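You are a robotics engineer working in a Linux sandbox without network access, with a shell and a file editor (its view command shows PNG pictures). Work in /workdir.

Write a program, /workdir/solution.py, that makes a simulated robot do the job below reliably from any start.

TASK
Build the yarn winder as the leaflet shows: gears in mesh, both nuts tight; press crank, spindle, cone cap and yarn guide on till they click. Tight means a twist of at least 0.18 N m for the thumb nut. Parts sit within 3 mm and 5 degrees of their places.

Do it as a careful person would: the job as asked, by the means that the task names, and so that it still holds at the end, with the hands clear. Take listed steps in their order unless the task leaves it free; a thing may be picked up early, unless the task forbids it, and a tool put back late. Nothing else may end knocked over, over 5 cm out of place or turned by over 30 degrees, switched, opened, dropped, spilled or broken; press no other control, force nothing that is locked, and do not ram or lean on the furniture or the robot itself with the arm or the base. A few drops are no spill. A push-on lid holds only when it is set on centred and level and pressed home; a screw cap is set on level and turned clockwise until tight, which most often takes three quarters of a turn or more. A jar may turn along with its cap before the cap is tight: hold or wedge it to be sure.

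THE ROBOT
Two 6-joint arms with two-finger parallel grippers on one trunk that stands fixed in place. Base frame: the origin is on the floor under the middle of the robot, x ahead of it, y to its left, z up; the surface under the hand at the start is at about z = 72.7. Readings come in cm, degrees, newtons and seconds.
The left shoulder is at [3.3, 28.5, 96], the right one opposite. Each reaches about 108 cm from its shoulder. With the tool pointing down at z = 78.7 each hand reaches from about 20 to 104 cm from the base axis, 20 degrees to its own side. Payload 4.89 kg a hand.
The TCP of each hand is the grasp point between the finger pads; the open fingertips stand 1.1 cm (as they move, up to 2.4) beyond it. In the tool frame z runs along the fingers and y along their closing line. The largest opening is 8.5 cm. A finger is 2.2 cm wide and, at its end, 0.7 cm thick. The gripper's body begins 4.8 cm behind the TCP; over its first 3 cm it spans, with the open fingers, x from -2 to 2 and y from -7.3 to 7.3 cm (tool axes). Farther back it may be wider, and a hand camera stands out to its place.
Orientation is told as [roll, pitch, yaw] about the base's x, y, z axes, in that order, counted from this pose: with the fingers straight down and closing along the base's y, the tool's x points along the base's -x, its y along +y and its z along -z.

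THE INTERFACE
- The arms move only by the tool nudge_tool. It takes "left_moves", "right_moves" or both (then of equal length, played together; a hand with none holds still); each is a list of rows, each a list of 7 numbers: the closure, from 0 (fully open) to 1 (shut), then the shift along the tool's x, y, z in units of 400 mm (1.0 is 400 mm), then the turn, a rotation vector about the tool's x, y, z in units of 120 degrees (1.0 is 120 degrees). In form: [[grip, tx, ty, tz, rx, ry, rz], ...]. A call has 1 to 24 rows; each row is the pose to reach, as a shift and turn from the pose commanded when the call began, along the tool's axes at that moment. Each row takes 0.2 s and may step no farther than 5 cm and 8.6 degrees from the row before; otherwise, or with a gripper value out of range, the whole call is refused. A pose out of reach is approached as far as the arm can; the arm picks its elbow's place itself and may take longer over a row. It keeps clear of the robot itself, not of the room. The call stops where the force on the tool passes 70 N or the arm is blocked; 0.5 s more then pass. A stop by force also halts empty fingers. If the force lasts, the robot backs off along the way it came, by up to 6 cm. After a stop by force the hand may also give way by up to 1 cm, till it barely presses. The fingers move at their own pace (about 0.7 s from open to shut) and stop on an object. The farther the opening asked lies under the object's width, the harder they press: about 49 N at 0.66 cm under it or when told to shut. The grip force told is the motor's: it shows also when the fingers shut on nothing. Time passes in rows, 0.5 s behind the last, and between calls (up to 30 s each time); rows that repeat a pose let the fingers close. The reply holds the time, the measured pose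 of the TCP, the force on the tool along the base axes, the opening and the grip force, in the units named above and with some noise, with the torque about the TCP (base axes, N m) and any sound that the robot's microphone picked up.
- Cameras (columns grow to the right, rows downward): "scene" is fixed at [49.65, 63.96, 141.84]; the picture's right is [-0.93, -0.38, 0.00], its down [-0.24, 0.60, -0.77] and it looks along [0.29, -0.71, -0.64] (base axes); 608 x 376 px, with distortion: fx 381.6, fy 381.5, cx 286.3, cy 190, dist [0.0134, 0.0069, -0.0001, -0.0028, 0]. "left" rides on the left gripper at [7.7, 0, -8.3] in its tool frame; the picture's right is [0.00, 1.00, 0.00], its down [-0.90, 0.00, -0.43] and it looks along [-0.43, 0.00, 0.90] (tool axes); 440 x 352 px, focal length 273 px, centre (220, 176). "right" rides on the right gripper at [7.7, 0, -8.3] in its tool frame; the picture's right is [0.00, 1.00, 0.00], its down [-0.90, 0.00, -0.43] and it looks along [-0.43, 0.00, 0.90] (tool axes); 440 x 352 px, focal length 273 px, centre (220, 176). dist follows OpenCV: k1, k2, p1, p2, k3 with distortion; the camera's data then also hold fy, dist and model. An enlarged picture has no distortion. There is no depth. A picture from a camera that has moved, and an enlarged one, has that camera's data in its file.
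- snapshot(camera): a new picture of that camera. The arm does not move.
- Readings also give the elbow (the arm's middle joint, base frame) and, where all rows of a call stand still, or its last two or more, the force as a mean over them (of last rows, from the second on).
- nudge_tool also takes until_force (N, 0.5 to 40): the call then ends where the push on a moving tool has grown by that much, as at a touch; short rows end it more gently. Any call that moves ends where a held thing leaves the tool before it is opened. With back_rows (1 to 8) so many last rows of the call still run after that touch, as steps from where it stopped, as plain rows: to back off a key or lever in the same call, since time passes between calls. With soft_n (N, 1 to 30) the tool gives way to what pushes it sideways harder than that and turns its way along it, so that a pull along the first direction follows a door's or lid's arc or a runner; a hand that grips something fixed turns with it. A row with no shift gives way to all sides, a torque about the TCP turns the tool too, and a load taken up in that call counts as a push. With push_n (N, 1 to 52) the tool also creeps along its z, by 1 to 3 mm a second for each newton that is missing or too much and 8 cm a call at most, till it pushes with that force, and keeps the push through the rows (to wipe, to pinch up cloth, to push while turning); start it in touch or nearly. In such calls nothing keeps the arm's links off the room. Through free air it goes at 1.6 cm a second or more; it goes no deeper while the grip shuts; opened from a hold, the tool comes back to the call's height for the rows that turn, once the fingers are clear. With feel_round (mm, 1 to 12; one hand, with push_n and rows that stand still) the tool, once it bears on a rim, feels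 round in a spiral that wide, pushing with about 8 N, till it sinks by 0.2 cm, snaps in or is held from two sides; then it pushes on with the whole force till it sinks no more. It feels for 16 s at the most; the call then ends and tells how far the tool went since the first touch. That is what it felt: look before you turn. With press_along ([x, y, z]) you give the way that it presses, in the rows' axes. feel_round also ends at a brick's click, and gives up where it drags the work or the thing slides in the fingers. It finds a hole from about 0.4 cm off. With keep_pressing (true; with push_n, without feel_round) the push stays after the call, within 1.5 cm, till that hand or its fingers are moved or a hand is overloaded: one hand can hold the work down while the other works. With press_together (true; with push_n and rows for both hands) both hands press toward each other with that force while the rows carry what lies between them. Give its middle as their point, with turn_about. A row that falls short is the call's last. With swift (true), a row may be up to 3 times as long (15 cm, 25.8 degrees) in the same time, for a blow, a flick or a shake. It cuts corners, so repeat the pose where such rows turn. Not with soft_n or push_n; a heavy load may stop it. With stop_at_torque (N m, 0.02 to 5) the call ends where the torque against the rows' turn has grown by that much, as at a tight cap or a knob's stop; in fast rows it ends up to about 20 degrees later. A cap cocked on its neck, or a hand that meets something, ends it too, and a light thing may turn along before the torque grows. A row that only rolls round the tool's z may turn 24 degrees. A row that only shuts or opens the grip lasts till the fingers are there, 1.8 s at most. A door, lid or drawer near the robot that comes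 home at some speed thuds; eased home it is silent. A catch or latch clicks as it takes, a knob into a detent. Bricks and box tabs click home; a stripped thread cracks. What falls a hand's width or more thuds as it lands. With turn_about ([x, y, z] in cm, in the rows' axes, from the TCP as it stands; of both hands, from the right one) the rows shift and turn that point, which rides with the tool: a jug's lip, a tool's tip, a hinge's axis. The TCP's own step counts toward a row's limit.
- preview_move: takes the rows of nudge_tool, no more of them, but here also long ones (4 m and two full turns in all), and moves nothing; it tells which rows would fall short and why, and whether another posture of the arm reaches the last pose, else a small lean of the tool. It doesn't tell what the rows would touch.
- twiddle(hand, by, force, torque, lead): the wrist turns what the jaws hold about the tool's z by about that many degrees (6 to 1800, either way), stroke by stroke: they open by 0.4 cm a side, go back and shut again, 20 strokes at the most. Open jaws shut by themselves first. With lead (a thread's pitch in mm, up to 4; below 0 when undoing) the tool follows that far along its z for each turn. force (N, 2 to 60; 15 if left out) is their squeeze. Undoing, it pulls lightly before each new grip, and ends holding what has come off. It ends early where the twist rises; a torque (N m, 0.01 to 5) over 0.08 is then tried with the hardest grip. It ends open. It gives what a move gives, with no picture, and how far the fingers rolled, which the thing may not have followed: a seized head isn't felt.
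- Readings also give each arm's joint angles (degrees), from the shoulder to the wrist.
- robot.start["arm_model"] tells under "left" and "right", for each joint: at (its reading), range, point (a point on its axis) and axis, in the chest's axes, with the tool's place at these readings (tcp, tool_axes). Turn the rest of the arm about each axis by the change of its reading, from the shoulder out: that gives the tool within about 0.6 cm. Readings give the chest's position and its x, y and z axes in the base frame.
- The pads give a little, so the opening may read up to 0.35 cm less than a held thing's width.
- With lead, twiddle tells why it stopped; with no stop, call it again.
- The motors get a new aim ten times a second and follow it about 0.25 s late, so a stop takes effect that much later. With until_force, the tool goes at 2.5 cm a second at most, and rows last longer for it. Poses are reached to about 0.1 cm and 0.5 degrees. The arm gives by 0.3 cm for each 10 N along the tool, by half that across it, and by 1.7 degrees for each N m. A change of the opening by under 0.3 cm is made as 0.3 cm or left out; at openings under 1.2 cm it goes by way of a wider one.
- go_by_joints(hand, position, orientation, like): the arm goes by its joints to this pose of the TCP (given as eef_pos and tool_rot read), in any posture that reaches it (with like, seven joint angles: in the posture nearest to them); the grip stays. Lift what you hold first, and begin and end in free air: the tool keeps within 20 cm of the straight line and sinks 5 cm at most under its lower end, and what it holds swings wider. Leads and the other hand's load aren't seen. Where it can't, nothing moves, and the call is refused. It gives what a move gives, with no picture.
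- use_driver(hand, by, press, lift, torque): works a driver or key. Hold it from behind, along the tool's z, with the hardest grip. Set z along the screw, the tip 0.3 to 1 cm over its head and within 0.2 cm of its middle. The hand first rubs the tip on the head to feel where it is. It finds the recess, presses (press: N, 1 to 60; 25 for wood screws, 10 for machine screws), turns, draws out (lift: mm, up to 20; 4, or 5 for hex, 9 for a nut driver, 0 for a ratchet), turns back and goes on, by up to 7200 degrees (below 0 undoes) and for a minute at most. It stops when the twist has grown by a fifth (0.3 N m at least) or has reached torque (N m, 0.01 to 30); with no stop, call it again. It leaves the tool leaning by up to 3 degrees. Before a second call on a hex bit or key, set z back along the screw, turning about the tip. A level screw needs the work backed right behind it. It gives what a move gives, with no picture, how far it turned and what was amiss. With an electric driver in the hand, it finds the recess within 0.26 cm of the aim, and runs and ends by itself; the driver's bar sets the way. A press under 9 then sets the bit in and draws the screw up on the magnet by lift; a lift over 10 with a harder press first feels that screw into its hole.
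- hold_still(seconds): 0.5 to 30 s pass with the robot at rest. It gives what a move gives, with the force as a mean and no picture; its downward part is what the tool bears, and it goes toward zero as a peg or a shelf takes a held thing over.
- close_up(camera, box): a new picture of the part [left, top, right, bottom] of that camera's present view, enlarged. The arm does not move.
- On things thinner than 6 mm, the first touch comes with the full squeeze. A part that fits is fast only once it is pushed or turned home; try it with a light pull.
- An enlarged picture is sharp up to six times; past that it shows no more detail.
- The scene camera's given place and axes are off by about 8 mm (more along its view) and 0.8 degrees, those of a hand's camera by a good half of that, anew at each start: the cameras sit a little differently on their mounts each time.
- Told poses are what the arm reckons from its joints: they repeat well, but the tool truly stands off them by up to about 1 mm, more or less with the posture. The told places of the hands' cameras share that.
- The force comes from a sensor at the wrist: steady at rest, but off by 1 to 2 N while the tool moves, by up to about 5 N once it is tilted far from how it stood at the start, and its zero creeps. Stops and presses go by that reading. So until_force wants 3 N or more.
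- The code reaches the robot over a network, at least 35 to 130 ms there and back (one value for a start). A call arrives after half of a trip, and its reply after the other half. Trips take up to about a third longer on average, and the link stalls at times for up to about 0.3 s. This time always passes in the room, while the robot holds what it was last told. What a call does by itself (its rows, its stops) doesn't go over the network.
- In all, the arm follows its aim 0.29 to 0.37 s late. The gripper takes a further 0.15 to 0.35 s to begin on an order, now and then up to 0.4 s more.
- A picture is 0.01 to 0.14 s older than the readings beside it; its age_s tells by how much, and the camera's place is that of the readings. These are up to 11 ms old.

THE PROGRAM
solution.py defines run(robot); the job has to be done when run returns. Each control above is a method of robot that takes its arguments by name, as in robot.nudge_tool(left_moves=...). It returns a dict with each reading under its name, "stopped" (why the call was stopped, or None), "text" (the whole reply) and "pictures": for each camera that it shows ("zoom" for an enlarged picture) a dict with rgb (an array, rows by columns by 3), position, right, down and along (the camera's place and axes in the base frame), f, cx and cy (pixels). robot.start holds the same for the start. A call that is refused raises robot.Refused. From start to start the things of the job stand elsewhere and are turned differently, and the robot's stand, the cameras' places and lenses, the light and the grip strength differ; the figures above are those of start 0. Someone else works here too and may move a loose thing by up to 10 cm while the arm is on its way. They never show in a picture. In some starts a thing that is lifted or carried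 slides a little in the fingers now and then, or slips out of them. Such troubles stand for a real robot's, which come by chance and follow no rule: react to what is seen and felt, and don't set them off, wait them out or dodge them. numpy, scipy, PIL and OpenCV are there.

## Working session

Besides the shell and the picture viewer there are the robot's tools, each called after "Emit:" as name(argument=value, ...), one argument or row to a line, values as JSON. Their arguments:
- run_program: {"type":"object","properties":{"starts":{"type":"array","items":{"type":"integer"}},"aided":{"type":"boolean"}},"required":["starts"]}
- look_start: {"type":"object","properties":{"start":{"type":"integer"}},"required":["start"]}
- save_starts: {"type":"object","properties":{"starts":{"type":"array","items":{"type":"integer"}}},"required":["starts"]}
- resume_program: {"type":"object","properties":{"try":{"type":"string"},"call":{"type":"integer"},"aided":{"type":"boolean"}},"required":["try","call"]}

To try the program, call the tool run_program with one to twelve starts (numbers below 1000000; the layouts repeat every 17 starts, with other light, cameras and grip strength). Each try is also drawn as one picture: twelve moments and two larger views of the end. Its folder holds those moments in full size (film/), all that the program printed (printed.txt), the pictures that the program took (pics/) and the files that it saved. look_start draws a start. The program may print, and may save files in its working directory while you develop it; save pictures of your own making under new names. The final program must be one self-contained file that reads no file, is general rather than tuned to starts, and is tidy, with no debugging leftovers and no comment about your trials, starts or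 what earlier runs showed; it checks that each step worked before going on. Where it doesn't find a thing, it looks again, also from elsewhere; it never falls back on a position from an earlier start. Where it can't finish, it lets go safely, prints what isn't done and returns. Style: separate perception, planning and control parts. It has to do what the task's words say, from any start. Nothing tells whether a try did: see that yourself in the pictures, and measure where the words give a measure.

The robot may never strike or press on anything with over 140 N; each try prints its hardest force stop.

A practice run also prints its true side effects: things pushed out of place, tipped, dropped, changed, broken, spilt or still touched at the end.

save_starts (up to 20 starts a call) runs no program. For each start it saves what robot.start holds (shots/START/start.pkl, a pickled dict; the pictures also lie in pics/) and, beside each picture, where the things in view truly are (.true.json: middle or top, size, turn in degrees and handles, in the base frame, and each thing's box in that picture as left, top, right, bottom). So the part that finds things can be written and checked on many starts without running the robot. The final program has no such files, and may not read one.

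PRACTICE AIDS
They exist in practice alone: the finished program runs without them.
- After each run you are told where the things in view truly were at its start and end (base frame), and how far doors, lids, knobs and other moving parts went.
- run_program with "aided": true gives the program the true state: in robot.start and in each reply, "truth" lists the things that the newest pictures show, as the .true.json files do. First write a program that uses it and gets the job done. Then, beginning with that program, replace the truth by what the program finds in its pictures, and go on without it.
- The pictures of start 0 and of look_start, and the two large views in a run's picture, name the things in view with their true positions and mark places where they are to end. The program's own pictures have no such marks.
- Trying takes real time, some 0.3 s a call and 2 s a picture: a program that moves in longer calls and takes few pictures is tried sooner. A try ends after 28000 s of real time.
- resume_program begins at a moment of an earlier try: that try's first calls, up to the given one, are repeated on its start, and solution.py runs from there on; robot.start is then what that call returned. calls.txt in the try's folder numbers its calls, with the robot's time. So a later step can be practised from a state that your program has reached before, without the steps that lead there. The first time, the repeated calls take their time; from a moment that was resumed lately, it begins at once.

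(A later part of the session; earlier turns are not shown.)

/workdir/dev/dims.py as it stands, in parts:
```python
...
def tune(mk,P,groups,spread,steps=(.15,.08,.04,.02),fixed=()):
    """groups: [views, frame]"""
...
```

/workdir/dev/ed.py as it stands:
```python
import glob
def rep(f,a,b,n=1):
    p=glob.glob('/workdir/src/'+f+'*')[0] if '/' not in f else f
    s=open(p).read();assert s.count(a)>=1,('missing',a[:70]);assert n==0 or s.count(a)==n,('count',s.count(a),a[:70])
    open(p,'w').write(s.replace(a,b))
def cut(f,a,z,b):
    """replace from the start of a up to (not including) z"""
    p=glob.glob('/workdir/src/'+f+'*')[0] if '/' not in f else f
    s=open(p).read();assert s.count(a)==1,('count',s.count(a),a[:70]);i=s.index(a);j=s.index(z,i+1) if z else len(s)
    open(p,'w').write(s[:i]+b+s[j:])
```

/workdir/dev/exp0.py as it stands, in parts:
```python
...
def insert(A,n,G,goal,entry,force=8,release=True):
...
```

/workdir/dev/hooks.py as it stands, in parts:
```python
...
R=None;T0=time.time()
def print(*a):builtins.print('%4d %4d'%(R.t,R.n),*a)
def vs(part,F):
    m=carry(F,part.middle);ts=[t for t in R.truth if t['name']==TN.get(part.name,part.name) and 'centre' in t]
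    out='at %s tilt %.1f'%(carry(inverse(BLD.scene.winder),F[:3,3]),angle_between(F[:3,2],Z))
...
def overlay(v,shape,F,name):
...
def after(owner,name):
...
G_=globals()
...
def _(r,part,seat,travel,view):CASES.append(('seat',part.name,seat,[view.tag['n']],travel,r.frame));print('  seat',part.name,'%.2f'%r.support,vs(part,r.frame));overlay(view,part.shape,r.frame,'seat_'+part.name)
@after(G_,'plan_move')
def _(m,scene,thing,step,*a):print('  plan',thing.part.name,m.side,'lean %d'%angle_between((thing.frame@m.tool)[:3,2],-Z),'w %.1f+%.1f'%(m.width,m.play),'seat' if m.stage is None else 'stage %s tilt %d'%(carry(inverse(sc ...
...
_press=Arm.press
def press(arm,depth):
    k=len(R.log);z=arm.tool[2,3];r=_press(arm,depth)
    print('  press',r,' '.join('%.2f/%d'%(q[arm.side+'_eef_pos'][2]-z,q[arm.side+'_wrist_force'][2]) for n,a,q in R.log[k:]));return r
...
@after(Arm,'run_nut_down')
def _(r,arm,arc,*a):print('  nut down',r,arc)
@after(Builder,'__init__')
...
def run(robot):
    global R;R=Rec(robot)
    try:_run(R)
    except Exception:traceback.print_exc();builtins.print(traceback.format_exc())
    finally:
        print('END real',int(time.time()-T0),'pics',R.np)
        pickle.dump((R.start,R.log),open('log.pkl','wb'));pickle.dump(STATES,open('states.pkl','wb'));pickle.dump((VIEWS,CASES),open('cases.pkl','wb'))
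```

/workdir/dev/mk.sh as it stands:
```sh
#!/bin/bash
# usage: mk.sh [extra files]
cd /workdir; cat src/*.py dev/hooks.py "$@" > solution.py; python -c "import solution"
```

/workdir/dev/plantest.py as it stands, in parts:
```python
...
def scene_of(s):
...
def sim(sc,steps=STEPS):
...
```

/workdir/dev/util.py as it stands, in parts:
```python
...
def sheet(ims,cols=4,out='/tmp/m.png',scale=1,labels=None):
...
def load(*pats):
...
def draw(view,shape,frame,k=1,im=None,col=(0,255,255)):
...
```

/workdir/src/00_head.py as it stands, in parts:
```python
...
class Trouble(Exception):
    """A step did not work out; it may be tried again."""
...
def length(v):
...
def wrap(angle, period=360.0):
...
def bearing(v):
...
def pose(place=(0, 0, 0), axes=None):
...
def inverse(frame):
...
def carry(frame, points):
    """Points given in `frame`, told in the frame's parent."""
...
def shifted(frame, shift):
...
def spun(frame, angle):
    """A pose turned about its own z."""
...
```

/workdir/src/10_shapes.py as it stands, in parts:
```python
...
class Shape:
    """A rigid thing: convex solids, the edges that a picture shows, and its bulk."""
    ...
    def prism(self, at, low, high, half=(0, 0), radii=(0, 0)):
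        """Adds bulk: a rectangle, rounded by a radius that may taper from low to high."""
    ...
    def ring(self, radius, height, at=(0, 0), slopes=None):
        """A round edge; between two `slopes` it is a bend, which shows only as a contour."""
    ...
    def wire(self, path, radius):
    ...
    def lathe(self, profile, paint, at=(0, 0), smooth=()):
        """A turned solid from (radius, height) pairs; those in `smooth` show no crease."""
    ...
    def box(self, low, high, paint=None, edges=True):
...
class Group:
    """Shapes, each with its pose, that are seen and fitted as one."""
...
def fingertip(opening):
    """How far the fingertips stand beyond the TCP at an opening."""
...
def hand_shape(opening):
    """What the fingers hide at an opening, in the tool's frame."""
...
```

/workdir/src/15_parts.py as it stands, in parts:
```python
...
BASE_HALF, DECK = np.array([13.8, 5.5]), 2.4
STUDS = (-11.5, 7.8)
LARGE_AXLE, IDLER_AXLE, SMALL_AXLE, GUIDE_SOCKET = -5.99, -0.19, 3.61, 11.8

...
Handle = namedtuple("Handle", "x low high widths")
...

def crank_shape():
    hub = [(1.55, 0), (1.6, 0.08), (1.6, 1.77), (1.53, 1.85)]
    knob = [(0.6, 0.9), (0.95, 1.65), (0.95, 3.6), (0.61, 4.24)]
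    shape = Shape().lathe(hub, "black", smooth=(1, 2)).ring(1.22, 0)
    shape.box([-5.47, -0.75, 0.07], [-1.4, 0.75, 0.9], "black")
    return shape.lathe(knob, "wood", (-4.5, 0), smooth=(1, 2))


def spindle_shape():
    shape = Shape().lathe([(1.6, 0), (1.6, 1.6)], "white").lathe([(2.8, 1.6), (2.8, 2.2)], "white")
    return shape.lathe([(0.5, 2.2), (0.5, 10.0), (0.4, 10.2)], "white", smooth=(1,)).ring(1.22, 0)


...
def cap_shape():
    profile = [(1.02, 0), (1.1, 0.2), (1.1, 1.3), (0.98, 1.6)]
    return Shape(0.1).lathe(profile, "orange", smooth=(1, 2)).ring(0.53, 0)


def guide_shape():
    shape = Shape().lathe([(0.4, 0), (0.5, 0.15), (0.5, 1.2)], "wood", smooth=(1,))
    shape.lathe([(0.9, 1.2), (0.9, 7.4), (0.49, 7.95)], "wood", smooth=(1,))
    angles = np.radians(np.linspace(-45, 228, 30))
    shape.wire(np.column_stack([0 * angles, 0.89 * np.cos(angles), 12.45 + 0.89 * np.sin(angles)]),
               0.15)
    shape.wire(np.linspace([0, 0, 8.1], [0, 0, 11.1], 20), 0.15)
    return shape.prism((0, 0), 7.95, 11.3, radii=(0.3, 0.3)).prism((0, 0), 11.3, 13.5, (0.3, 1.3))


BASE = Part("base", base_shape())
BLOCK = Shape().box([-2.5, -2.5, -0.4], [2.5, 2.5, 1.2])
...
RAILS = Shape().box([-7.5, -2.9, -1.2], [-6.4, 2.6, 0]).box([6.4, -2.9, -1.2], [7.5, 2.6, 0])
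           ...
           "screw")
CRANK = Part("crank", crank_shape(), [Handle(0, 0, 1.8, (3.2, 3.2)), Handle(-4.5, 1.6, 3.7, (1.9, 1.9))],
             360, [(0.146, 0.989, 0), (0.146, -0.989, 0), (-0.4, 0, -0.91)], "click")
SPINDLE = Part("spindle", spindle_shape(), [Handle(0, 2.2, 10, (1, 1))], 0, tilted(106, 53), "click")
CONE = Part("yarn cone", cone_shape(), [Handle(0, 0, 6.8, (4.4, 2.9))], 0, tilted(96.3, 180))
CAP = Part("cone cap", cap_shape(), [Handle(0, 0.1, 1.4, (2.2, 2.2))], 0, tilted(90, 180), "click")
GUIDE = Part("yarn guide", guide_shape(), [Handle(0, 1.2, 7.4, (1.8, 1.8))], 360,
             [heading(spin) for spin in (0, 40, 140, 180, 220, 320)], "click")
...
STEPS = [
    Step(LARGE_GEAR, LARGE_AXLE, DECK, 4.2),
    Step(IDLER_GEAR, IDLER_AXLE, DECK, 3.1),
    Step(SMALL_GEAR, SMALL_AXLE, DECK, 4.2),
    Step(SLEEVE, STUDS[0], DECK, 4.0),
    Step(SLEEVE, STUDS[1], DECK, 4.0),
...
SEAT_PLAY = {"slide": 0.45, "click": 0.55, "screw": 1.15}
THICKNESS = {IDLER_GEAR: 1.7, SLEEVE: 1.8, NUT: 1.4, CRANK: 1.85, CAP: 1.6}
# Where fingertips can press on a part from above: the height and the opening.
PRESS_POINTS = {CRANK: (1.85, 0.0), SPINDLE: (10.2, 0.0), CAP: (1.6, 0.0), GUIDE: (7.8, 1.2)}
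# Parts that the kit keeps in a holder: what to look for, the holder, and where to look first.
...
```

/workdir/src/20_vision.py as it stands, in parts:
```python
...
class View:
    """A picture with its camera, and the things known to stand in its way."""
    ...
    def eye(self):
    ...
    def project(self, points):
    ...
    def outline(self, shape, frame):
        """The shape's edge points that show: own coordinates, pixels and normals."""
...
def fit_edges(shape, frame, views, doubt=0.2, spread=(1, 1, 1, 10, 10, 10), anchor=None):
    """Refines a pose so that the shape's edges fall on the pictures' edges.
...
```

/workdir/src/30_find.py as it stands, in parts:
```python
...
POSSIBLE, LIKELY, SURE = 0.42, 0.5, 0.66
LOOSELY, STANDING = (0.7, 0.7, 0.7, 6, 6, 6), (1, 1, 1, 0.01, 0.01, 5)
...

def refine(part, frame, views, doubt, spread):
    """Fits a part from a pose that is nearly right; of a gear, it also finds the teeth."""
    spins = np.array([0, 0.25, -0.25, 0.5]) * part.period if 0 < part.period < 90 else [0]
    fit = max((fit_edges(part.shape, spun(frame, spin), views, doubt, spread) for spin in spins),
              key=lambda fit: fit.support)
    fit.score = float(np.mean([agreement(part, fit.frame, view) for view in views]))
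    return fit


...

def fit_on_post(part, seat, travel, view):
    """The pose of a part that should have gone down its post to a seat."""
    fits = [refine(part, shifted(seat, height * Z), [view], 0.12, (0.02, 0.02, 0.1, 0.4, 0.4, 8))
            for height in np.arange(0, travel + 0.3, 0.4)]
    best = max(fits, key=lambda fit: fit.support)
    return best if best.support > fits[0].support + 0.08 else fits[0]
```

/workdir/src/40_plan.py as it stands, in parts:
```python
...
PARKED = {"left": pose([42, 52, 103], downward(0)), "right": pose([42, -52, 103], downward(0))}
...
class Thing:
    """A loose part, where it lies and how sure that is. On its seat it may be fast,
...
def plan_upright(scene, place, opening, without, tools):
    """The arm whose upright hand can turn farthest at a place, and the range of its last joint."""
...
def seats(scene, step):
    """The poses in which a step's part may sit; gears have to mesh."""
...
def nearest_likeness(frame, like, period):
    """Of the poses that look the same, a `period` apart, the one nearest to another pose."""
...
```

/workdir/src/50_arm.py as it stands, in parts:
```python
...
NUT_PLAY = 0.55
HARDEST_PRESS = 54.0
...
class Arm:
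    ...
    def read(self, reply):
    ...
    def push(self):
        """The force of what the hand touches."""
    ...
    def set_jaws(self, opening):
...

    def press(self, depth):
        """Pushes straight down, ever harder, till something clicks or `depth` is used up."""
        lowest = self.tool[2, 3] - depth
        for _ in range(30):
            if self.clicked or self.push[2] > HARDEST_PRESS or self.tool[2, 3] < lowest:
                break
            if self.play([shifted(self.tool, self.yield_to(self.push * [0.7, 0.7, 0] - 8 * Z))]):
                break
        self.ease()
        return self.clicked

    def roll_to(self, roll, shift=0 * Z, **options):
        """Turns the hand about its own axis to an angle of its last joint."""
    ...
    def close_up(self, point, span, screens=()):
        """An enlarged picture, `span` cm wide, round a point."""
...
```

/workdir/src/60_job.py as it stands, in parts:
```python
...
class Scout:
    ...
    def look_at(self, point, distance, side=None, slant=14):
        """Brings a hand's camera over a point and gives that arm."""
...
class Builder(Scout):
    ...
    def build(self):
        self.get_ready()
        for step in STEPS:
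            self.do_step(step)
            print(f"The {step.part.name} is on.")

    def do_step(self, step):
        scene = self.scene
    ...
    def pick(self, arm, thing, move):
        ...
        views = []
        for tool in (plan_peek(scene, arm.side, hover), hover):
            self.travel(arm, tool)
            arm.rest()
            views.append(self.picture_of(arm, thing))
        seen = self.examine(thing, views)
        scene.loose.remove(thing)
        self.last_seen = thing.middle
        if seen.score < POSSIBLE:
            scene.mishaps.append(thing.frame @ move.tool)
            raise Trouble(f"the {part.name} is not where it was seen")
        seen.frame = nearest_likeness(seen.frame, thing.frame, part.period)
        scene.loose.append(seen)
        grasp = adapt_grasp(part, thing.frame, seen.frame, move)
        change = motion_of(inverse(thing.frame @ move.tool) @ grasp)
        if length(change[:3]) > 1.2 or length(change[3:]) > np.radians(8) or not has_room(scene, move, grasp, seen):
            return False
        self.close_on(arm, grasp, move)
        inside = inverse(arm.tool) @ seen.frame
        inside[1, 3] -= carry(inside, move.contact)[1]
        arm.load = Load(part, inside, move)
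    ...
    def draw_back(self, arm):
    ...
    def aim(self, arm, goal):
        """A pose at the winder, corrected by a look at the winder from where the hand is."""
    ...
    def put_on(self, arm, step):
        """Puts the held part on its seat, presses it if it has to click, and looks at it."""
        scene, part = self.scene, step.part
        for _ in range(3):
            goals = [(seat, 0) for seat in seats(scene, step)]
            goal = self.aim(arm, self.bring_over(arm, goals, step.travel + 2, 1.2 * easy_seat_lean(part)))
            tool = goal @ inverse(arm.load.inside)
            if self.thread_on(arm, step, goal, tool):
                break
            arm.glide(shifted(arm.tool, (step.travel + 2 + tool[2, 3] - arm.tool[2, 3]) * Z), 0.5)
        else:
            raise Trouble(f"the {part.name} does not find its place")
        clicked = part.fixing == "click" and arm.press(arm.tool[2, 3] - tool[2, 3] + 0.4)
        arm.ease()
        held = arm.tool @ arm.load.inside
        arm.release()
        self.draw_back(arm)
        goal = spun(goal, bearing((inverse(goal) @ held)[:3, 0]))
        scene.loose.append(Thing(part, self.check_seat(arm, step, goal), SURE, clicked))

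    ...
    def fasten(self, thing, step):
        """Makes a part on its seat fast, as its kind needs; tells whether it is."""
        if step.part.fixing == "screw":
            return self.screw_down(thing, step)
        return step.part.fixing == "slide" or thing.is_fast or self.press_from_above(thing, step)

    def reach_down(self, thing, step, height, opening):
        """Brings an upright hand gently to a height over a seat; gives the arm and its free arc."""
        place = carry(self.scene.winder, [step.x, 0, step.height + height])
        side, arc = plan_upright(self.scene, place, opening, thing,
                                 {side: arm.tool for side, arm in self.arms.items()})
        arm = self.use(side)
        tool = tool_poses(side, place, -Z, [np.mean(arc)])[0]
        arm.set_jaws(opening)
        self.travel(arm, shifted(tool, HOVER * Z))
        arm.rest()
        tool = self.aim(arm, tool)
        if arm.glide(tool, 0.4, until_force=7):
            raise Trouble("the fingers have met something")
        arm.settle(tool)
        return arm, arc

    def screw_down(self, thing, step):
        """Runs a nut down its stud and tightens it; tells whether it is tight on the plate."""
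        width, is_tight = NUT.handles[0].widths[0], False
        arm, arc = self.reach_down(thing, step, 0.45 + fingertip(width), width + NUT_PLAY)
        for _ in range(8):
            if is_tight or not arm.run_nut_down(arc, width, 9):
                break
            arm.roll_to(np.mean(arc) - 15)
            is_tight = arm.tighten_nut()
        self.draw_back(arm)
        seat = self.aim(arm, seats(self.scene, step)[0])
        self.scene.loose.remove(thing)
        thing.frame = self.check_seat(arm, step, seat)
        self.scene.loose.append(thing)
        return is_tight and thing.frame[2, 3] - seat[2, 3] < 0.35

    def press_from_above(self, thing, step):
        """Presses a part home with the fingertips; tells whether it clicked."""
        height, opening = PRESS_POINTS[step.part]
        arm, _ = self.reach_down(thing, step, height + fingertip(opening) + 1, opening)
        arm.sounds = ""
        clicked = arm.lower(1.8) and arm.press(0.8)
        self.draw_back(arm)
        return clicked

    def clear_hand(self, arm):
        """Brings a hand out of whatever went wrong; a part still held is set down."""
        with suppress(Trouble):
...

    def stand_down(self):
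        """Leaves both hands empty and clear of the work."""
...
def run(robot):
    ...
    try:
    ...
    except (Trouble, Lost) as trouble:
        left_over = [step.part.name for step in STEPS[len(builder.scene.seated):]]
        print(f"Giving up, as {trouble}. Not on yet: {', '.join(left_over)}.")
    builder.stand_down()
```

View /tmp/m.png

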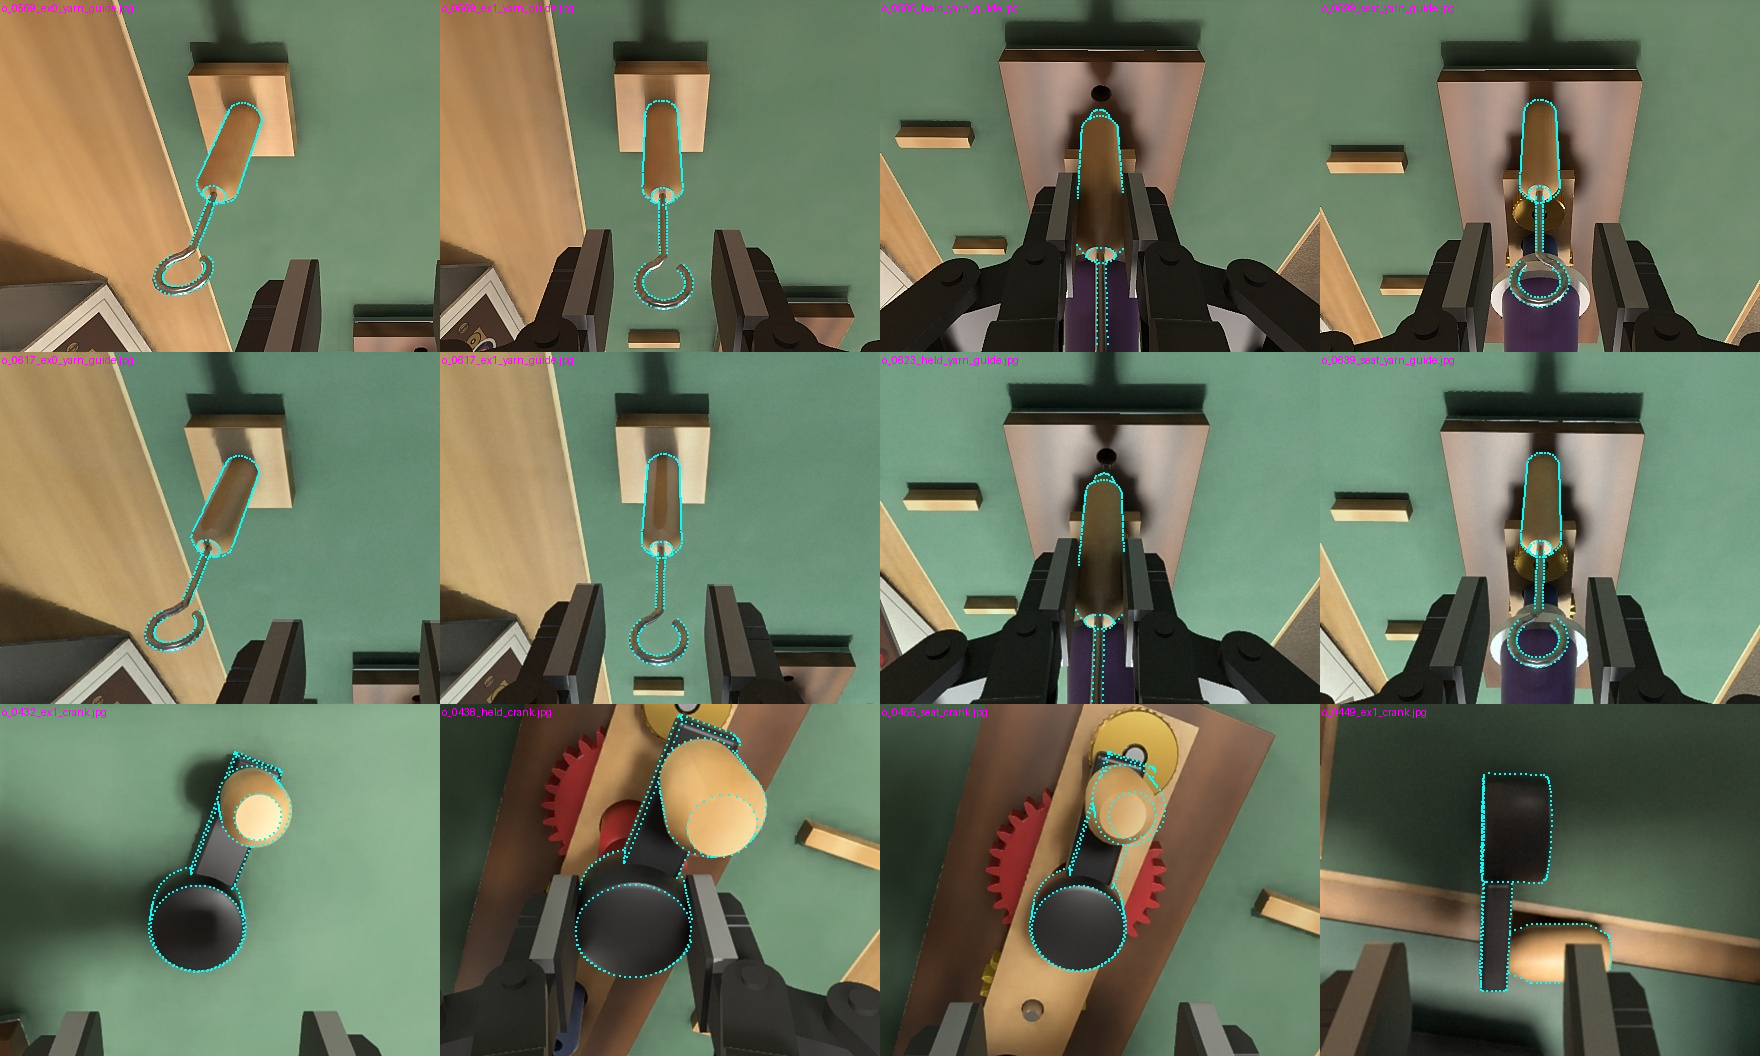

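```bash
cd /workdir && cat dev/dims.py; cat > dev/cases.py <<'E'
exec(open('/workdir/dev/util.py').read());load('0','1','2','3','4')
PARTS={s.part.name:s.part for s in STEPS}
class Run:
    def __init__(s,d):
        s.d=d;s.start,s.log=pickle.load(open(d+'/log.pkl','rb'));s.tags,s.cases=pickle.load(open(d+'/cases.pkl','rb'))
    def view(s,n):
        t=s.tags[n];p=list(s.log[n-1][2]['pictures'].values())[0]
        built=[(BASE.shape,np.eye(4))]+[(PARTS[a].shape,f) for a,f in t['seated']]
        scr=[(hand_shape(t['opening']),t['tool'])]+list(zip([RAILS,BLOCK],t['fixtures']))+[(Group(built),t['winder'])]
        v=View(dict(p,rgb=cv2.imdecode(p['rgb'],1)),t['camera'],scr,t['balance']);v.truth=s.log[n-1][2].get('truth',[]);v.tag=t;v.built=built
        return v
def runs(pat):
    for d in sorted(glob.glob('/workdir/runs/'+pat)):yield Run(d)
def truth_of(v,part,F):
    m=carry(F,part.middle);ts=[t for t in v.truth if t['name']=={'spindle':'cone spindle'}.get(part.name,part.name) and 'centre' in t]
    return min(ts,key=lambda t:length(m-t['centre'])) if ts else None
E
cat > /tmp/t.py <<'E'
exec(open('dev/cases.py').read())
ims=[]
r=Run('runs/016_start8')
for c in r.cases:
    if c[1]=='yarn guide' and c[0]=='examine':
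        for n in c[3]:
            v=r.view(n);F=c[5]
            ys,zs=np.meshgrid(np.arange(-2,2,.01),np.arange(14,10,-.01));P=carry(F,np.dstack([0*ys,ys,zs]));px=v.project(P).astype(np.float32)
            im=cv2.remap(v.rgb,px[...,0],px[...,1],cv2.INTER_CUBIC);im[::50,::4]=255;im[::4,::50]=255;ims.append(im)
for c in r.cases:
    if c[1]=='crank' and c[0]!='seat':
        v=r.view(c[3][-1]);p=v.project(carry(c[5],CRANK.shape.corners));a,b=p.min(0)-8,p.max(0)+8;k=400/(b-a).max()
        A=np.array([[k,0,-k*a[0]],[0,k,-k*a[1]]]);im=cv2.warpAffine((255*(v.rgb/255)**.6).astype(np.uint8),A,(400,400),flags=cv2.INTER_CUBIC)
        for x,y in ((v.outline(CRANK.shape,c[5])[1]-a)*k).round().astype(int):im[y:y+1,x:x+1]=(0,255,255)
        ims.append(im)
sheet(ims[:8],4)
E
python /tmp/t.py; for s in 7 8 12; do sed -n '/STEP crank/,/The crank is on/p' runs/016_start$s/printed.txt | tail -9 | cut -c1-150; done
```

```text
def sharp(sh,L):
    t=[]
    for v,F in L:
        own,px,nn=v.outline(sh,F)
        if len(own)<5:continue
        g=np.linalg.norm(v.sample((px+nn*.8)[None])-v.sample((px-nn*.8)[None]),axis=2)[0];t.append(g/(g+25))
    return np.concatenate(t).mean()
def tune(mk,P,groups,spread,steps=(.15,.08,.04,.02),fixed=()):
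    """groups: [views, frame]"""
    for it,st in enumerate(steps):
        sh=mk(**P);L=[];sup=[]
        for g in groups:
            f=fit_edges(sh,g[1],g[0],.08,spread);g[1]=f.frame;sup.append(f.support)
            for v in g[0]:
                d=fit_edges(sh,g[1],[v],.05,(.04,.04,.04,.03,.03,.03)).frame[:3,3]-g[1][:3,3];ray=unit(g[1][:3,3]-v.eye)
                L.append((v,shifted(g[1],d-ray*(d@ray))))
        for k,x in P.items():
            if k in fixed:continue
            c=x+np.linspace(-1,1,9)*st*(.3 if abs(x)<.35 else 100 if abs(x)>15 else 1)
            P[k]=round(float(c[np.argmax([sharp(mk(**{**P,k:y}),L) for y in c])]),3)
    print(np.round(np.mean(sup),3),P);return P
 750  418   examine crank 0.61 at [ -0.01 -13.87   0.06] tilt 0.0 | err [ 0.01 -0.07  0.05] truetilt 0 dyaw -0.7
 758  420   grip 3.16 40.6 [0.02 0.02 0.02]
 765  424   held crank  0.74 [ 0.01  0.01 -0.  ] [-0.04 -0.51 -0.21]  err [-0.06 -0.02 -0.  ] truetilt 0 dyaw 0.1
 765  425   aim [ 0.03 -0.03  0.01] 0.76 544
 770  427   threaded True [0.03 0.03 0.19] [0.  0.2 1.7]
 777  434       ~ nudge_tool None snap []
 780  438   press True -0.01/4 -0.02/10 -0.03/13 -0.03/17 -0.04/22 -0.11/24 -0.19/28 -0.19/11 -0.19/5 -0.19/2 -0.19/0
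 786  443   seat crank 0.77 at [-5.96 -0.01  6.91] tilt 0.7 | err [-0.04 -0.05  0.12] truetilt 0 dyaw 0.3
 786  443 The crank is on.
 827  461   examine crank 0.59 at [ -0.85 -13.59   0.09] tilt 1.7 | err [-0.03  0.    0.02] truetilt 0 dyaw 0.2
 835  464   grip 3.2 25.2 [-0.04  0.01  0.06]
 845  469   held crank  0.70 [-0.01 -0.01  0.03] [-0.3  -0.06 -0.73]  err [-0.01  0.02 -0.1 ] truetilt 2 dyaw 0.9
 845  470   aim [ 0.02  0.04 -0.01] 0.69 456
 849  472   threaded True [0.03 0.01 0.18] [0.6 0.4 1.5]
 853  476       ~ nudge_tool None snap []
 856  479   press True -0.02/5 -0.03/9 -0.04/12 -0.16/15 -0.16/7 -0.16/2 -0.15/0
 860  483   seat crank 0.77 at [-5.98  0.01  6.92] tilt 0.8 | err [0.04 0.04 0.02] truetilt 0 dyaw 0.4
 860  483 The crank is on.
 742  460   examine crank 0.66 at [-35.2   16.85   0.01] tilt 0.0 | err [ 0.04 -0.04 -0.02] truetilt 0 dyaw -0.3
 752  464   grip 3.13 23.9 [ 0.01  0.03 -0.02]
 759  468   held crank  0.61 [ 0.06  0.02 -0.03] [0.45 0.34 0.99]  err [ 0.1  -0.06  0.  ] truetilt 0 dyaw -0.7
 759  469   aim [0.02 0.13 0.01] 0.78 871
 765  472   threaded True [ 0.01 -0.03  0.14] [0.  0.2 1.7]
 771  479       ~ nudge_tool None snap []
 775  483   press True 0.00/4 -0.01/10 -0.02/14 -0.04/17 -0.05/21 -0.05/24 -0.52/20 -0.52/9 -0.52/5 -0.52/2 -0.52/3
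 779  487   seat crank 0.75 at [-5.98 -0.01  6.76] tilt 0.1 | err [ 0.11 -0.04 -0.06] truetilt 0 dyaw -0.5
 779  487 The crank is on.
```

View /tmp/m.png

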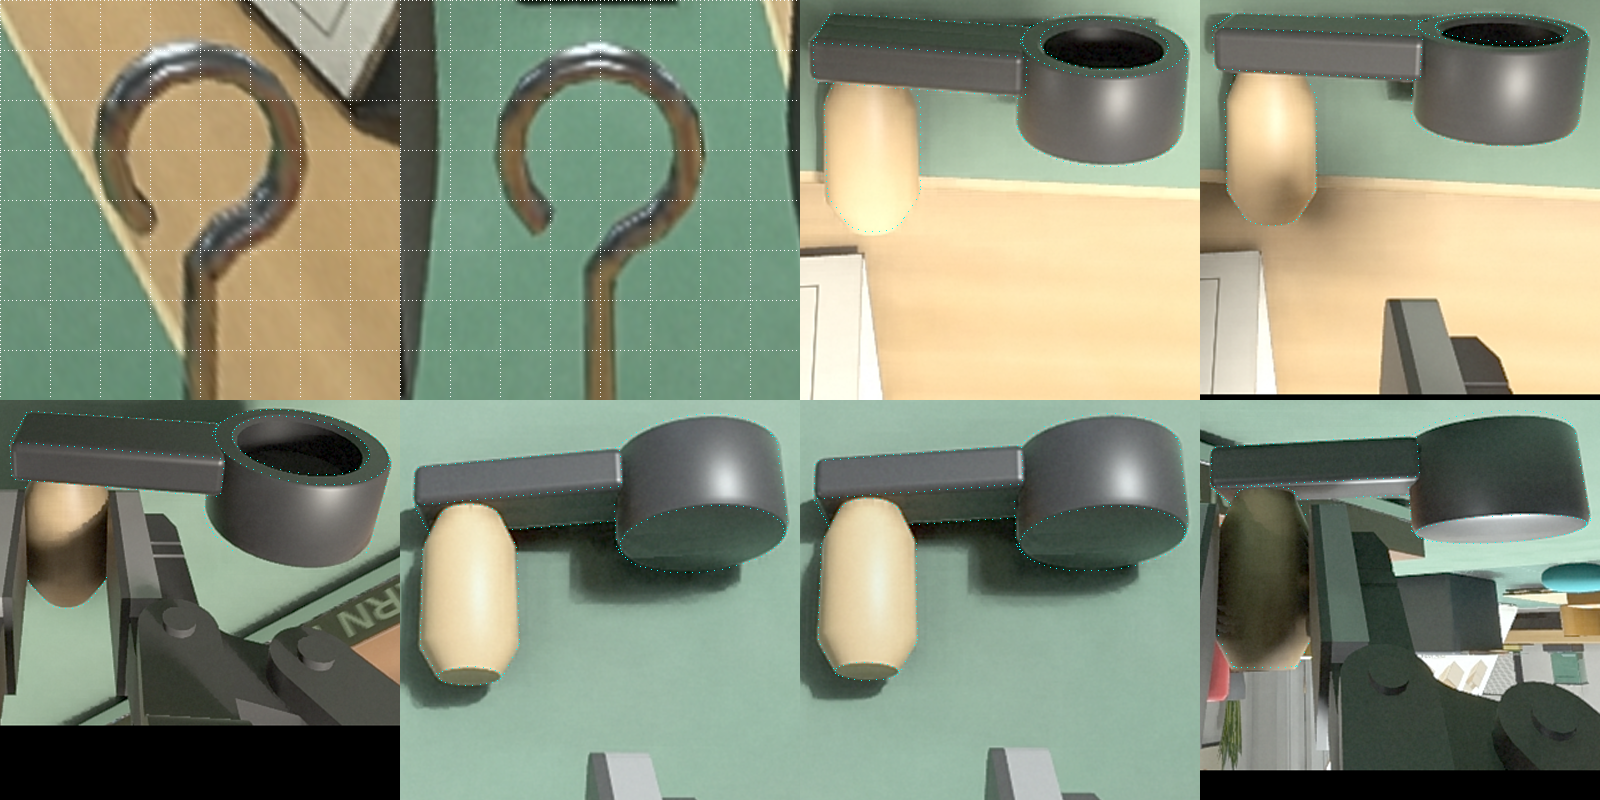

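```bash
cd /workdir && cat > /tmp/t.py <<'E'
exec(open('dev/cases.py').read());exec(open('dev/dims.py').read());cv2.setNumThreads(1)
RS=list(runs('016*'))
def groups(name,kinds=('examine','held')):
    return [[[r.view(n) for n in c[3]],c[5]] for r in RS for c in r.cases if c[1]==name and c[0] in kinds]
def crank(r=1.6,c0=.05,h=1.85,c1=.07,bore=1.12,x0=-5.47,w=.75,z0=.07,z1=.9,kx=-4.5,k0=.6,kr=.95,kh0=1.65,kh1=3.6,kt=.61,kh=4.24):
    s=Shape().lathe([(r-c0,0),(r,.08),(r,h-.08),(r-c1,h)],'black',smooth=(1,2)).ring(bore,0)
    s.box([x0,-w,z0],[-1.4,w,z1],'black')
    return s.lathe([(k0,z1),(kr,kh0),(kr,kh1),(kt,kh)],'wood',(kx,0),smooth=(1,2))
def cap(r0=1.02,r=1.1,h0=.2,h1=1.3,rt=.98,h=1.6):return Shape(.1).lathe([(r0,0),(r,h0),(r,h1),(rt,h)],'orange',smooth=(1,2)).ring(.53,0)
def cone(r0=2.2,r1=1.45,h=6.8,b=.55):return Shape().lathe([(r0,0),(r1,h)],'purple').ring(b,h).ring(b,0)
def spindle(r=1.6,h0=1.6,R=2.8,h1=2.2,s=.5,st=.4,h=10.2,bore=1.12):return Shape().lathe([(r,0),(r,h0)],'white').lathe([(R,h0),(R,h1)],'white').lathe([(s,h1),(s,h-.2),(st,h)],'white',smooth=(1,)).ring(bore,0)
def sleeve(r0=.85,r=.895,h=1.8,b=.44):return Shape(.1).lathe([(r0,0),(r,.05),(r,h-.05),(r0,h)],'black',smooth=(1,2)).ring(b,h).ring(b,0)
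def nut(r0=1.39,r=1.47,h0=.4,rt=1.39,b=.43):return Shape(.12).lathe([(.8,0),(.8,h0)],'brass').lathe([(r0,h0),(r,h0+.08),(r,1.32),(rt,1.4)],'brass',smooth=(1,2)).ring(b,1.4)
import inspect
for name,mk in [[('crank',crank)],[('cone cap',cap),('yarn cone',cone),('spindle',spindle),('spacer sleeve',sleeve),('thumb nut',nut)]][int(sys.argv[1])]:
    P={k:p.default for k,p in inspect.signature(mk).parameters.items()}
    G=groups(name,('examine',))[:14];print(name,len(G),np.mean([fit_edges(mk(),g[1],g[0],.05,LOOSELY).support for g in G]))
    tune(mk,P,G,LOOSELY,(.1,.05,.025))
E
(python /tmp/t.py 0 > /tmp/a0 2>&1 &  python /tmp/t.py 1 > /tmp/a1 2>&1; wait); cat /tmp/a0 /tmp/a1
```

```text
crank 14 0.6396677520184475
0.7 {'r': 1.594, 'c0': 0.091, 'h': 1.788, 'c1': 0.054, 'bore': 1.22, 'x0': -5.439, 'w': 0.713, 'z0': 0.061, 'z1': 0.931, 'kx': -4.5, 'k0': 0.637, 'kr': 0.925, 'kh0': 1.724, 'kh1': 3.675, 'kt': 0.598, 'kh': 4.234}
cone cap 13 0.5960847831864727
0.63 {'r0': 0.945, 'r': 1.1, 'h0': 0.186, 'h1': 1.363, 'rt': 0.98, 'h': 1.6}
yarn cone 7 0.7194410376141152
0.747 {'r0': 2.213, 'r1': 1.45, 'h': 6.774, 'b': 0.55}
spindle 13 0.7576059756397787
0.758 {'r': 1.582, 'h0': 1.575, 'R': 2.8, 'h1': 2.2, 's': 0.5, 'st': 0.388, 'h': 10.188, 'bore': 1.138}
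spacer sleeve 13 0.7589225679278228
0.76 {'r0': 0.844, 'r': 0.895, 'h': 1.812, 'b': 0.44}
thumb nut 14 0.6936481301317837
0.689 {'r0': 1.215, 'r': 1.47, 'h0': 0.407, 'rt': 1.39, 'b': 0.43}
```

```bash
cd /workdir && cat > /tmp/e.py <<'E'
import sys;sys.path.insert(0,'dev')
from ed import *
cut('15','def crank_shape','def spindle_shape','''def crank_shape():
    hub = [(1.51, 0), (1.6, 0.08), (1.6, 1.72), (1.54, 1.8)]
    knob = [(0.63, 0.93), (0.93, 1.72), (0.93, 3.68), (0.6, 4.23)]
    shape = Shape().lathe(hub, "black", smooth=(1, 2)).ring(1.22, 0)
    shape.box([-5.44, -0.71, 0.06], [-1.4, 0.71, 0.93], "black")
    return shape.lathe(knob, "wood", (-CRANK_THROW, 0), smooth=(1, 2))


''')
rep('15','[Handle(0, 0, 1.8, (3.2, 3.2)), Handle(-4.5, 1.6, 3.7, (1.9, 1.9))],\n             360,','\n             [Handle(0, 0, 1.8, (3.2, 3.2)), Handle(-CRANK_THROW, 1.6, 3.7, (1.9, 1.9))], 360,\n            ')
rep('15','crank_shape(), \n','crank_shape(),\n')
rep('15','CRANK: 1.85','CRANK: 1.8');rep('15','CRANK: (1.85','CRANK: (1.8')
rep('15','STUDS = (-11.5, 7.8)\n','STUDS, CRANK_THROW = (-11.5, 7.8), 4.5\n')
rep('15','[(1.02, 0), (1.1, 0.2), (1.1, 1.3), (0.98, 1.6)]','[(0.96, 0), (1.1, 0.19), (1.1, 1.36), (0.98, 1.6)]')
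rep('15','''    shape.wire(np.linspace([0, 0, 8.1], [0, 0, 11.1], 20), 0.15)
''','''    shape.wire(np.linspace([0, 0.08, 11.45], [0, 0.55, 11.75], 12), 0.15)
    shape.wire(np.linspace([0, 0, 8.1], [0, 0, 11.2], 20), 0.15)
''')
E
python /tmp/e.py; cat > /tmp/t.py <<'E'
exec(open('dev/cases.py').read())
ims=[]
for r in runs('016*'):
  for c in r.cases:
    part=PARTS[c[1]]
    if part is GUIDE and c[0]=='examine':
        vs=[r.view(n) for n in c[3]];t=truth_of(vs[-1],part,c[5]);o=[]
        for sp in (0,180):
            f=refine(part,spun(c[5],sp+180*round(wrap(t['yaw']-bearing(c[5][:3,0]))/180)),vs,.15,LOOSELY);o+=[round(f.score,3),round(f.support,3),f.count,round(wrap(bearing(f.frame[:3,0])-t['yaw']),1)]
        print(r.d[-2:],o)
    if (part is CAP and r.d[-1] in '57' or part is CONE and r.d[-1]=='2') and c[0]!='seat':
      for n in c[3]:
        v=r.view(n);ims.append(draw(v,part.shape,c[5]))
sheet(ims[:9],3,scale=.8)
E
python /tmp/t.py
```

```text
t0 [0.647, 0.843, 528, 0.9, 0.626, 0.785, 530, 179.9]
t0 [0.695, 0.725, 532, 0.4, 0.589, 0.687, 532, -179.4]
10 [0.609, 0.813, 528, 0.8, 0.594, 0.764, 529, -180.0]
10 [0.686, 0.732, 530, 0.2, 0.58, 0.686, 530, -179.8]
12 [0.631, 0.751, 531, 1.7, 0.598, 0.701, 531, -178.7]
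12 [0.631, 0.675, 530, -3.5, 0.541, 0.622, 530, 178.0]
t5 [0.633, 0.836, 529, 1.1, 0.627, 0.794, 528, -180.0]
t5 [0.697, 0.765, 530, 0.0, 0.62, 0.716, 529, -179.5]
t7 [0.674, 0.832, 529, 0.8, 0.642, 0.788, 529, -180.0]
t7 [0.722, 0.762, 531, -0.2, 0.601, 0.708, 530, 179.9]
t8 [0.702, 0.842, 529, 0.6, 0.664, 0.787, 529, -179.7]
```

View /tmp/m.png

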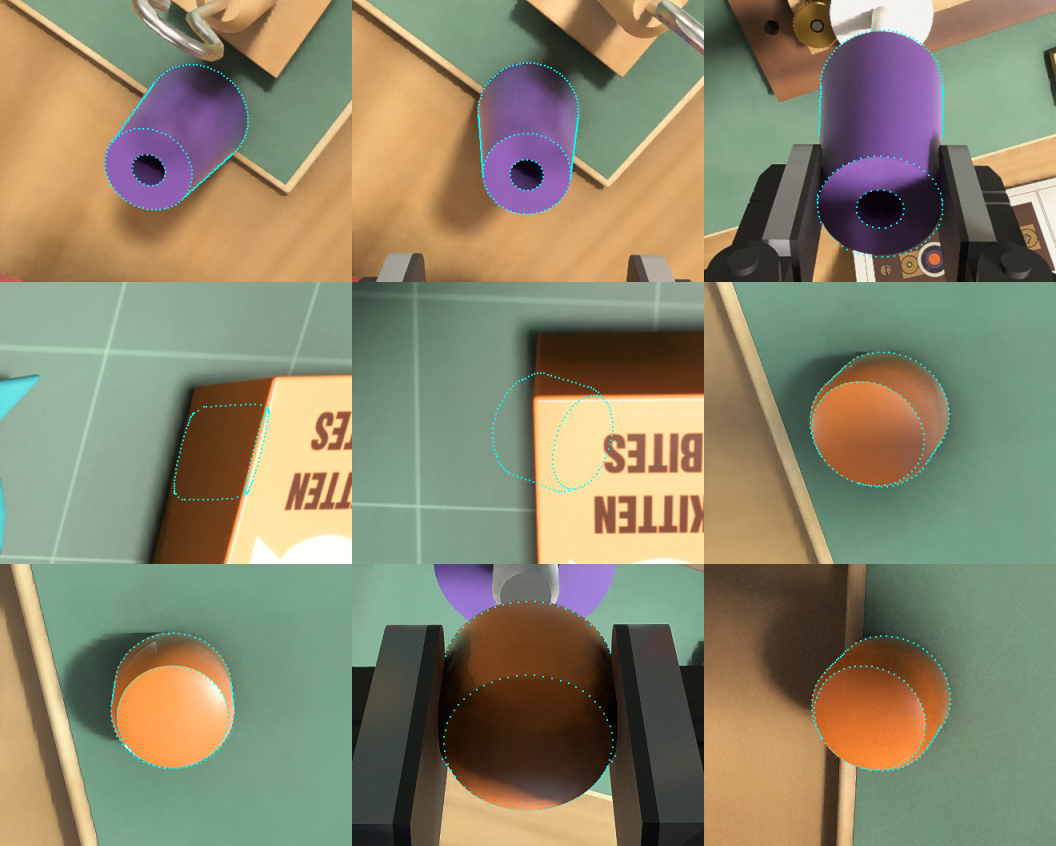

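```bash
cd /workdir && ls runs/016_start0 | grep -v "^o_"; cat dev/plantest.py | head -30; cat > /tmp/e.py <<'E'
import sys;sys.path.insert(0,'dev')
from ed import *
cut('30','def refine(','    fit = max((fit_edges(part.shape, spun','''def refine(part, frame, views, doubt, spread):
    """Fits a part from a pose that is nearly right; it also finds a gear's teeth and the
    side on which the yarn guide's hook is open."""
    spins = np.array([0, 0.25, -0.25, 0.5]) * part.period if 0 < part.period < 90 else [0]
    spins = [0, 180] if part is GUIDE else spins
''')
rep('30','''def fit_on_post(''','''def fit_spin(part, seat, view):
    """By how much a part is turned on its seat."""
    fits = [fit_edges(part.shape, spun(seat, spin), [view], 0.25, (0.05, 0.05, 0.02, 0.1, 0.1, 8))
            for spin in range(0, 360, 5)]
    return bearing((inverse(seat) @ max(fits, key=lambda fit: fit.support).frame)[:3, 0])


def fit_on_post(''')
rep('15','.prism((0, 0), 11.3, 13.5, (0.3, 1.3))','.prism((0, 0), 11.3, 13.5, (0.2, 1.2))')
rep('15','radii=(0.3, 0.3))','radii=(0.2, 0.2))')
rep('15','GUIDE: (7.8, 1.2)','GUIDE: (7.8, 1.25)')
rep('50','def press(self, depth):','def press(self, depth, hardest=HARDEST_PRESS):')
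rep('50','self.push[2] > HARDEST_PRESS','self.push[2] > hardest')
rep('60','''        clicked = part.fixing == "click" and arm.press(arm.tool[2, 3] - tool[2, 3] + 0.4)
''','''        hardest = 12 if part is CRANK else HARDEST_PRESS  # The crank would twist in the fingers.
        clicked = part.fixing == "click" and arm.press(0.3, hardest)
''')
rep('60','''            print(f"The {step.part.name} is on.")
''','''            print(f"The {step.part.name} is on.")
        self.square_crank()
''')
rep('60','''        if seen.score < POSSIBLE:
''','''        has_stayed = length(seen.middle - thing.middle) < 0.5
        if seen.score < POSSIBLE - 0.1 * has_stayed:
''')
rep('60','''        seen.frame = nearest_likeness(seen.frame, thing.frame, part.period)
''','''        # The turn of the standing yarn guide was seen better from above.
        keeps_turn = part is GUIDE and has_stayed and seen.frame[2, 2] > 0.99
        seen.frame = nearest_likeness(seen.frame, thing.frame, 0 if keeps_turn else part.period)
''')
rep('60','def reach_down(self, thing, step, height, opening):','def reach_down(self, step, height, opening, without=None):')
rep('60','plan_upright(self.scene, place, opening, thing,','plan_upright(self.scene, place, opening, without,')
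rep('60','self.reach_down(thing, step, 0.45 + fingertip(width), width + NUT_PLAY)','self.reach_down(step, 0.45 + fingertip(width), width + NUT_PLAY, thing)')
rep('60','self.reach_down(thing, step, height','self.reach_down(step, height')
rep('60','self.press_from_above(thing, step)','self.press_from_above(step)')
rep('60','press_from_above(self, thing, step)','press_from_above(self, step)')
rep('60','''    def clear_hand(self''','''    def square_crank(self):
        """Turns the crank to point along the base, as on the leaflet, if it has gone round."""
        scene, width = self.scene, CRANK.handles[0].widths[0]
        index = [step.part for step in STEPS].index(CRANK)
        step = STEPS[index]
        for _ in range(4):
            seat = seats(scene, step)[0]
            arm = self.look_at(seat[:3, 3], 26)
            spin = fit_spin(CRANK, self.aim(arm, seat), arm.close_up(seat[:3, 3], 17))
            scene.seated[index] = CRANK, spun(pose([step.x, 0, step.height]), spin)
            if abs(spin) < 2.5:
                return
            arm, arc = self.reach_down(step, 0.5 + fingertip(width), width + 0.9)
            arm.set_jaws(width - 0.4)
            arm.roll_to(np.clip(np.mean(arc) + spin, *arc), stop_at_torque=0.3)
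            arm.set_jaws(width + 0.9)
            self.draw_back(arm)
        raise Trouble("the crank does not point along the base")

    def clear_hand(self''')
cut('60','''        left_over = [step''','    builder.stand_down()','''        print(f"Giving up, as {trouble}.")
        for step in STEPS[len(builder.scene.seated):]:
            print(f"The {step.part.name} is not on.")
''')
H='/workdir/dev/hooks.py'
rep(H,"def print(*a):builtins.print('%4d %4d'%(R.t,R.n),*a)","""def print(*a):
    with open('dbg.txt','a') as f:builtins.print('%4d %4d'%(R.t,R.n),*a,file=f)
    if str(a[0]).startswith(('Giving','END')):builtins.print(R.n,*a)""")
rep(H,"def press(arm,depth):","def press(arm,*a):");rep(H,"_press(arm,depth)","_press(arm,*a)")
rep(H,"@after(G_,'plan_move')","@after(G_,'fit_spin')\ndef _(r,part,seat,view):print('  spin %.1f'%r,vs(part,spun(seat,r)));overlay(view,part.shape,spun(seat,r),'spin')\n@after(G_,'plan_move')")
rep(H,"print('  nut down',r,arc)","print('  nut down',r,np.array(arc))")
rep(H,"traceback.print_exc();builtins.print(traceback.format_exc())","print('END CRASH',traceback.format_exc())")
E
python /tmp/e.py; dev/mk.sh
```

```text
calls.txt
cases.pkl
film
film.png
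log.pkl
pics
printed.txt
solution.py
states.pkl
exec(open('dev/util.py').read());load('0','1','2','3','4');exec(open('dev/logs.py').read())
import lay
RES=pickle.load(open('/tmp/res0.pkl','rb'))+pickle.load(open('/tmp/res4.pkl','rb'))
def frame_of(part,t,floor):
    """approximate pose from the truth record"""
    tilt,yaw=t['tilt'],t['yaw']
    if part is CRANK: R=turn(Z,yaw)@swing(CRANK.rests[int(yaw*7)%2],Z)
    else: R=turn(Z,yaw)@turn(X,tilt)
    F=pose(np.array(t['centre'])-R@part.middle,R)
    F[2,3]+=max(0,floor-carry(F,part.shape.corners)[:,2].min())
    return F
def scene_of(s):
    T=[t for t in lay.truth(s) if 'size' in t];tb=[t for t in T if t['name']=='bridge plate'][0]
    B=pose([*tb['centre'][:2],tb['foot_top_z'][0]],turn(Z,tb['yaw']))@pose([0,-11.5,-1.2]);sc=Scene(B)
    for t in T:
        p=NAMES.get(t['name'])
        if p is GUIDE:
            F=B@pose([33,11,.4]);sc.loose.append(Thing(GUIDE,F,1));sc.fixtures.append((Shape().box([-2.5,-2.5,-.4],[2.5,2.5,1.2]),F))
        elif p is PLATE:
            F=B@pose([0,11.5,1.2]);sc.loose.append(Thing(p,F,1));sc.fixtures.append((RAILS,F))
        elif p and t['tilt']>5 and (rs:=[r for r in RES if int(r['run'])%17==s and r['name']==t['name'] and r['err']<1.5 and abs(r['tilt']-t['tilt'])<10]):
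            F=B@max(rs,key=lambda r:r['score'])['rel'];sc.loose.append(Thing(p,shifted(F,t['centre']-carry(F,p.middle)),1))
        elif p:sc.loose.append(Thing(p,frame_of(p,t,B[2,3]-.8*(off_board(carry(inverse(B),t['centre']))>-3)),1))
    return sc
def lean(T):return angle_between(T[:3,2],-Z)
Load=namedtuple('Load','part inside width play')
def sim(sc,steps=STEPS):
    for st in steps:
        th=min([t for t in sc.loose if t.part is st.part],key=lambda t:length(t.middle-carry(sc.winder,[st.x,0,0])),default=None);out=[];t0=time.time()
        if th is None:print('  (no %s in truth)'%st.part.name);sc.seated.append((st.part,pose([st.x,0,st.height])));continue
```

```bash
cd /workdir && cat > /tmp/t.py <<'E'
src=open('dev/plantest.py').read();exec(src[:src.index('def sim(')])
for s in range(17):
    sc=scene_of(s);o=[]
    for i,st in enumerate(STEPS):
        th=[t for t in sc.loose if t.part is st.part]
        if th:sc.loose.remove(th[0])
        F=sc.winder@pose([st.x,0,st.height])
        if st.part in PRESS_POINTS:
            h,op=PRESS_POINTS[st.part];sc.loose.append(Thing(st.part,shifted(F,.2*Z),1))
            try:r=plan_upright(sc,carry(F,(h+fingertip(op)+1)*Z),op,None,PARKED);o.append('%s %d..%d'%(r[0][0],*r[1]))
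            except Trouble:o.append('NONE '+st.part.name)
            sc.loose.pop()
        sc.seated.append((st.part,pose([st.x,0,st.height])))
    try:r=plan_upright(sc,carry(sc.winder,[LARGE_AXLE,0,7.3+fingertip(3.2)]),4.1,None,PARKED);o.append('%s %d..%d'%(r[0][0],*r[1]))
    except Trouble:o.append('NONE')
    print(s,sc.winder[:3,3].round(),o)
E
python /tmp/t.py
```

```text
0 [76. -7. 74.] ['r -156..156', 'r -156..156', 'r -156..156', 'NONE yarn guide', 'r 80..152']
1 [78. 11. 74.] ['l -156..156', 'l -156..156', 'l -156..156', 'NONE yarn guide', 'l 40..112']
2 [ 81. -30.  75.] ['r -156..156', 'r -156..156', 'r -156..156', 'NONE yarn guide', 'r 72..144']
3 [79. 23. 75.] ['l -156..156', 'l -156..156', 'l -156..156', 'NONE yarn guide', 'l 44..116']
4 [81. -7. 74.] ['r -156..156', 'r -156..156', 'r -156..156', 'NONE yarn guide', 'r 80..152']
5 [71.  4. 74.] ['l -156..156', 'l -156..156', 'l -156..156', 'NONE yarn guide', 'l 40..112']
6 [79. -8. 74.] ['r -156..156', 'r -156..156', 'r -156..156', 'NONE yarn guide', 'r 84..156']
7 [72. -3. 73.] ['l -156..156', 'r -156..156', 'r -156..156', 'NONE yarn guide', 'l 36..108']
8 [76. -8. 73.] ['r -156..156', 'r -156..156', 'r -156..156', 'NONE yarn guide', 'r 76..148']
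9 [86. -4. 74.] ['NONE crank', 'NONE spindle', 'NONE cone cap', 'NONE yarn guide', 'NONE']
10 [ 70. -15.  74.] ['r -156..156', 'r -156..156', 'r -156..156', 'NONE yarn guide', 'r 76..148']
11 [70. -1. 73.] ['l -156..156', 'r -156..156', 'r -156..156', 'NONE yarn guide', 'l 32..104']
12 [79.  4. 73.] ['l -156..156', 'l -156..156', 'l -156..156', 'NONE yarn guide', 'l 44..116']
13 [78. -8. 75.] ['r -156..156', 'r -156..156', 'r -156..156', 'NONE yarn guide', 'r 84..156']
14 [79. -3. 73.] ['l -156..156', 'r -156..156', 'r -156..156', 'NONE yarn guide', 'l 40..112']
15 [76. 13. 74.] ['l -156..156', 'l -156..156', 'l -156..156', 'NONE yarn guide', 'l 32..104']
16 [83. -9. 74.] ['r -156..156', 'r -156..156', 'r -156..156', 'NONE yarn guide', 'r 72..144']
```

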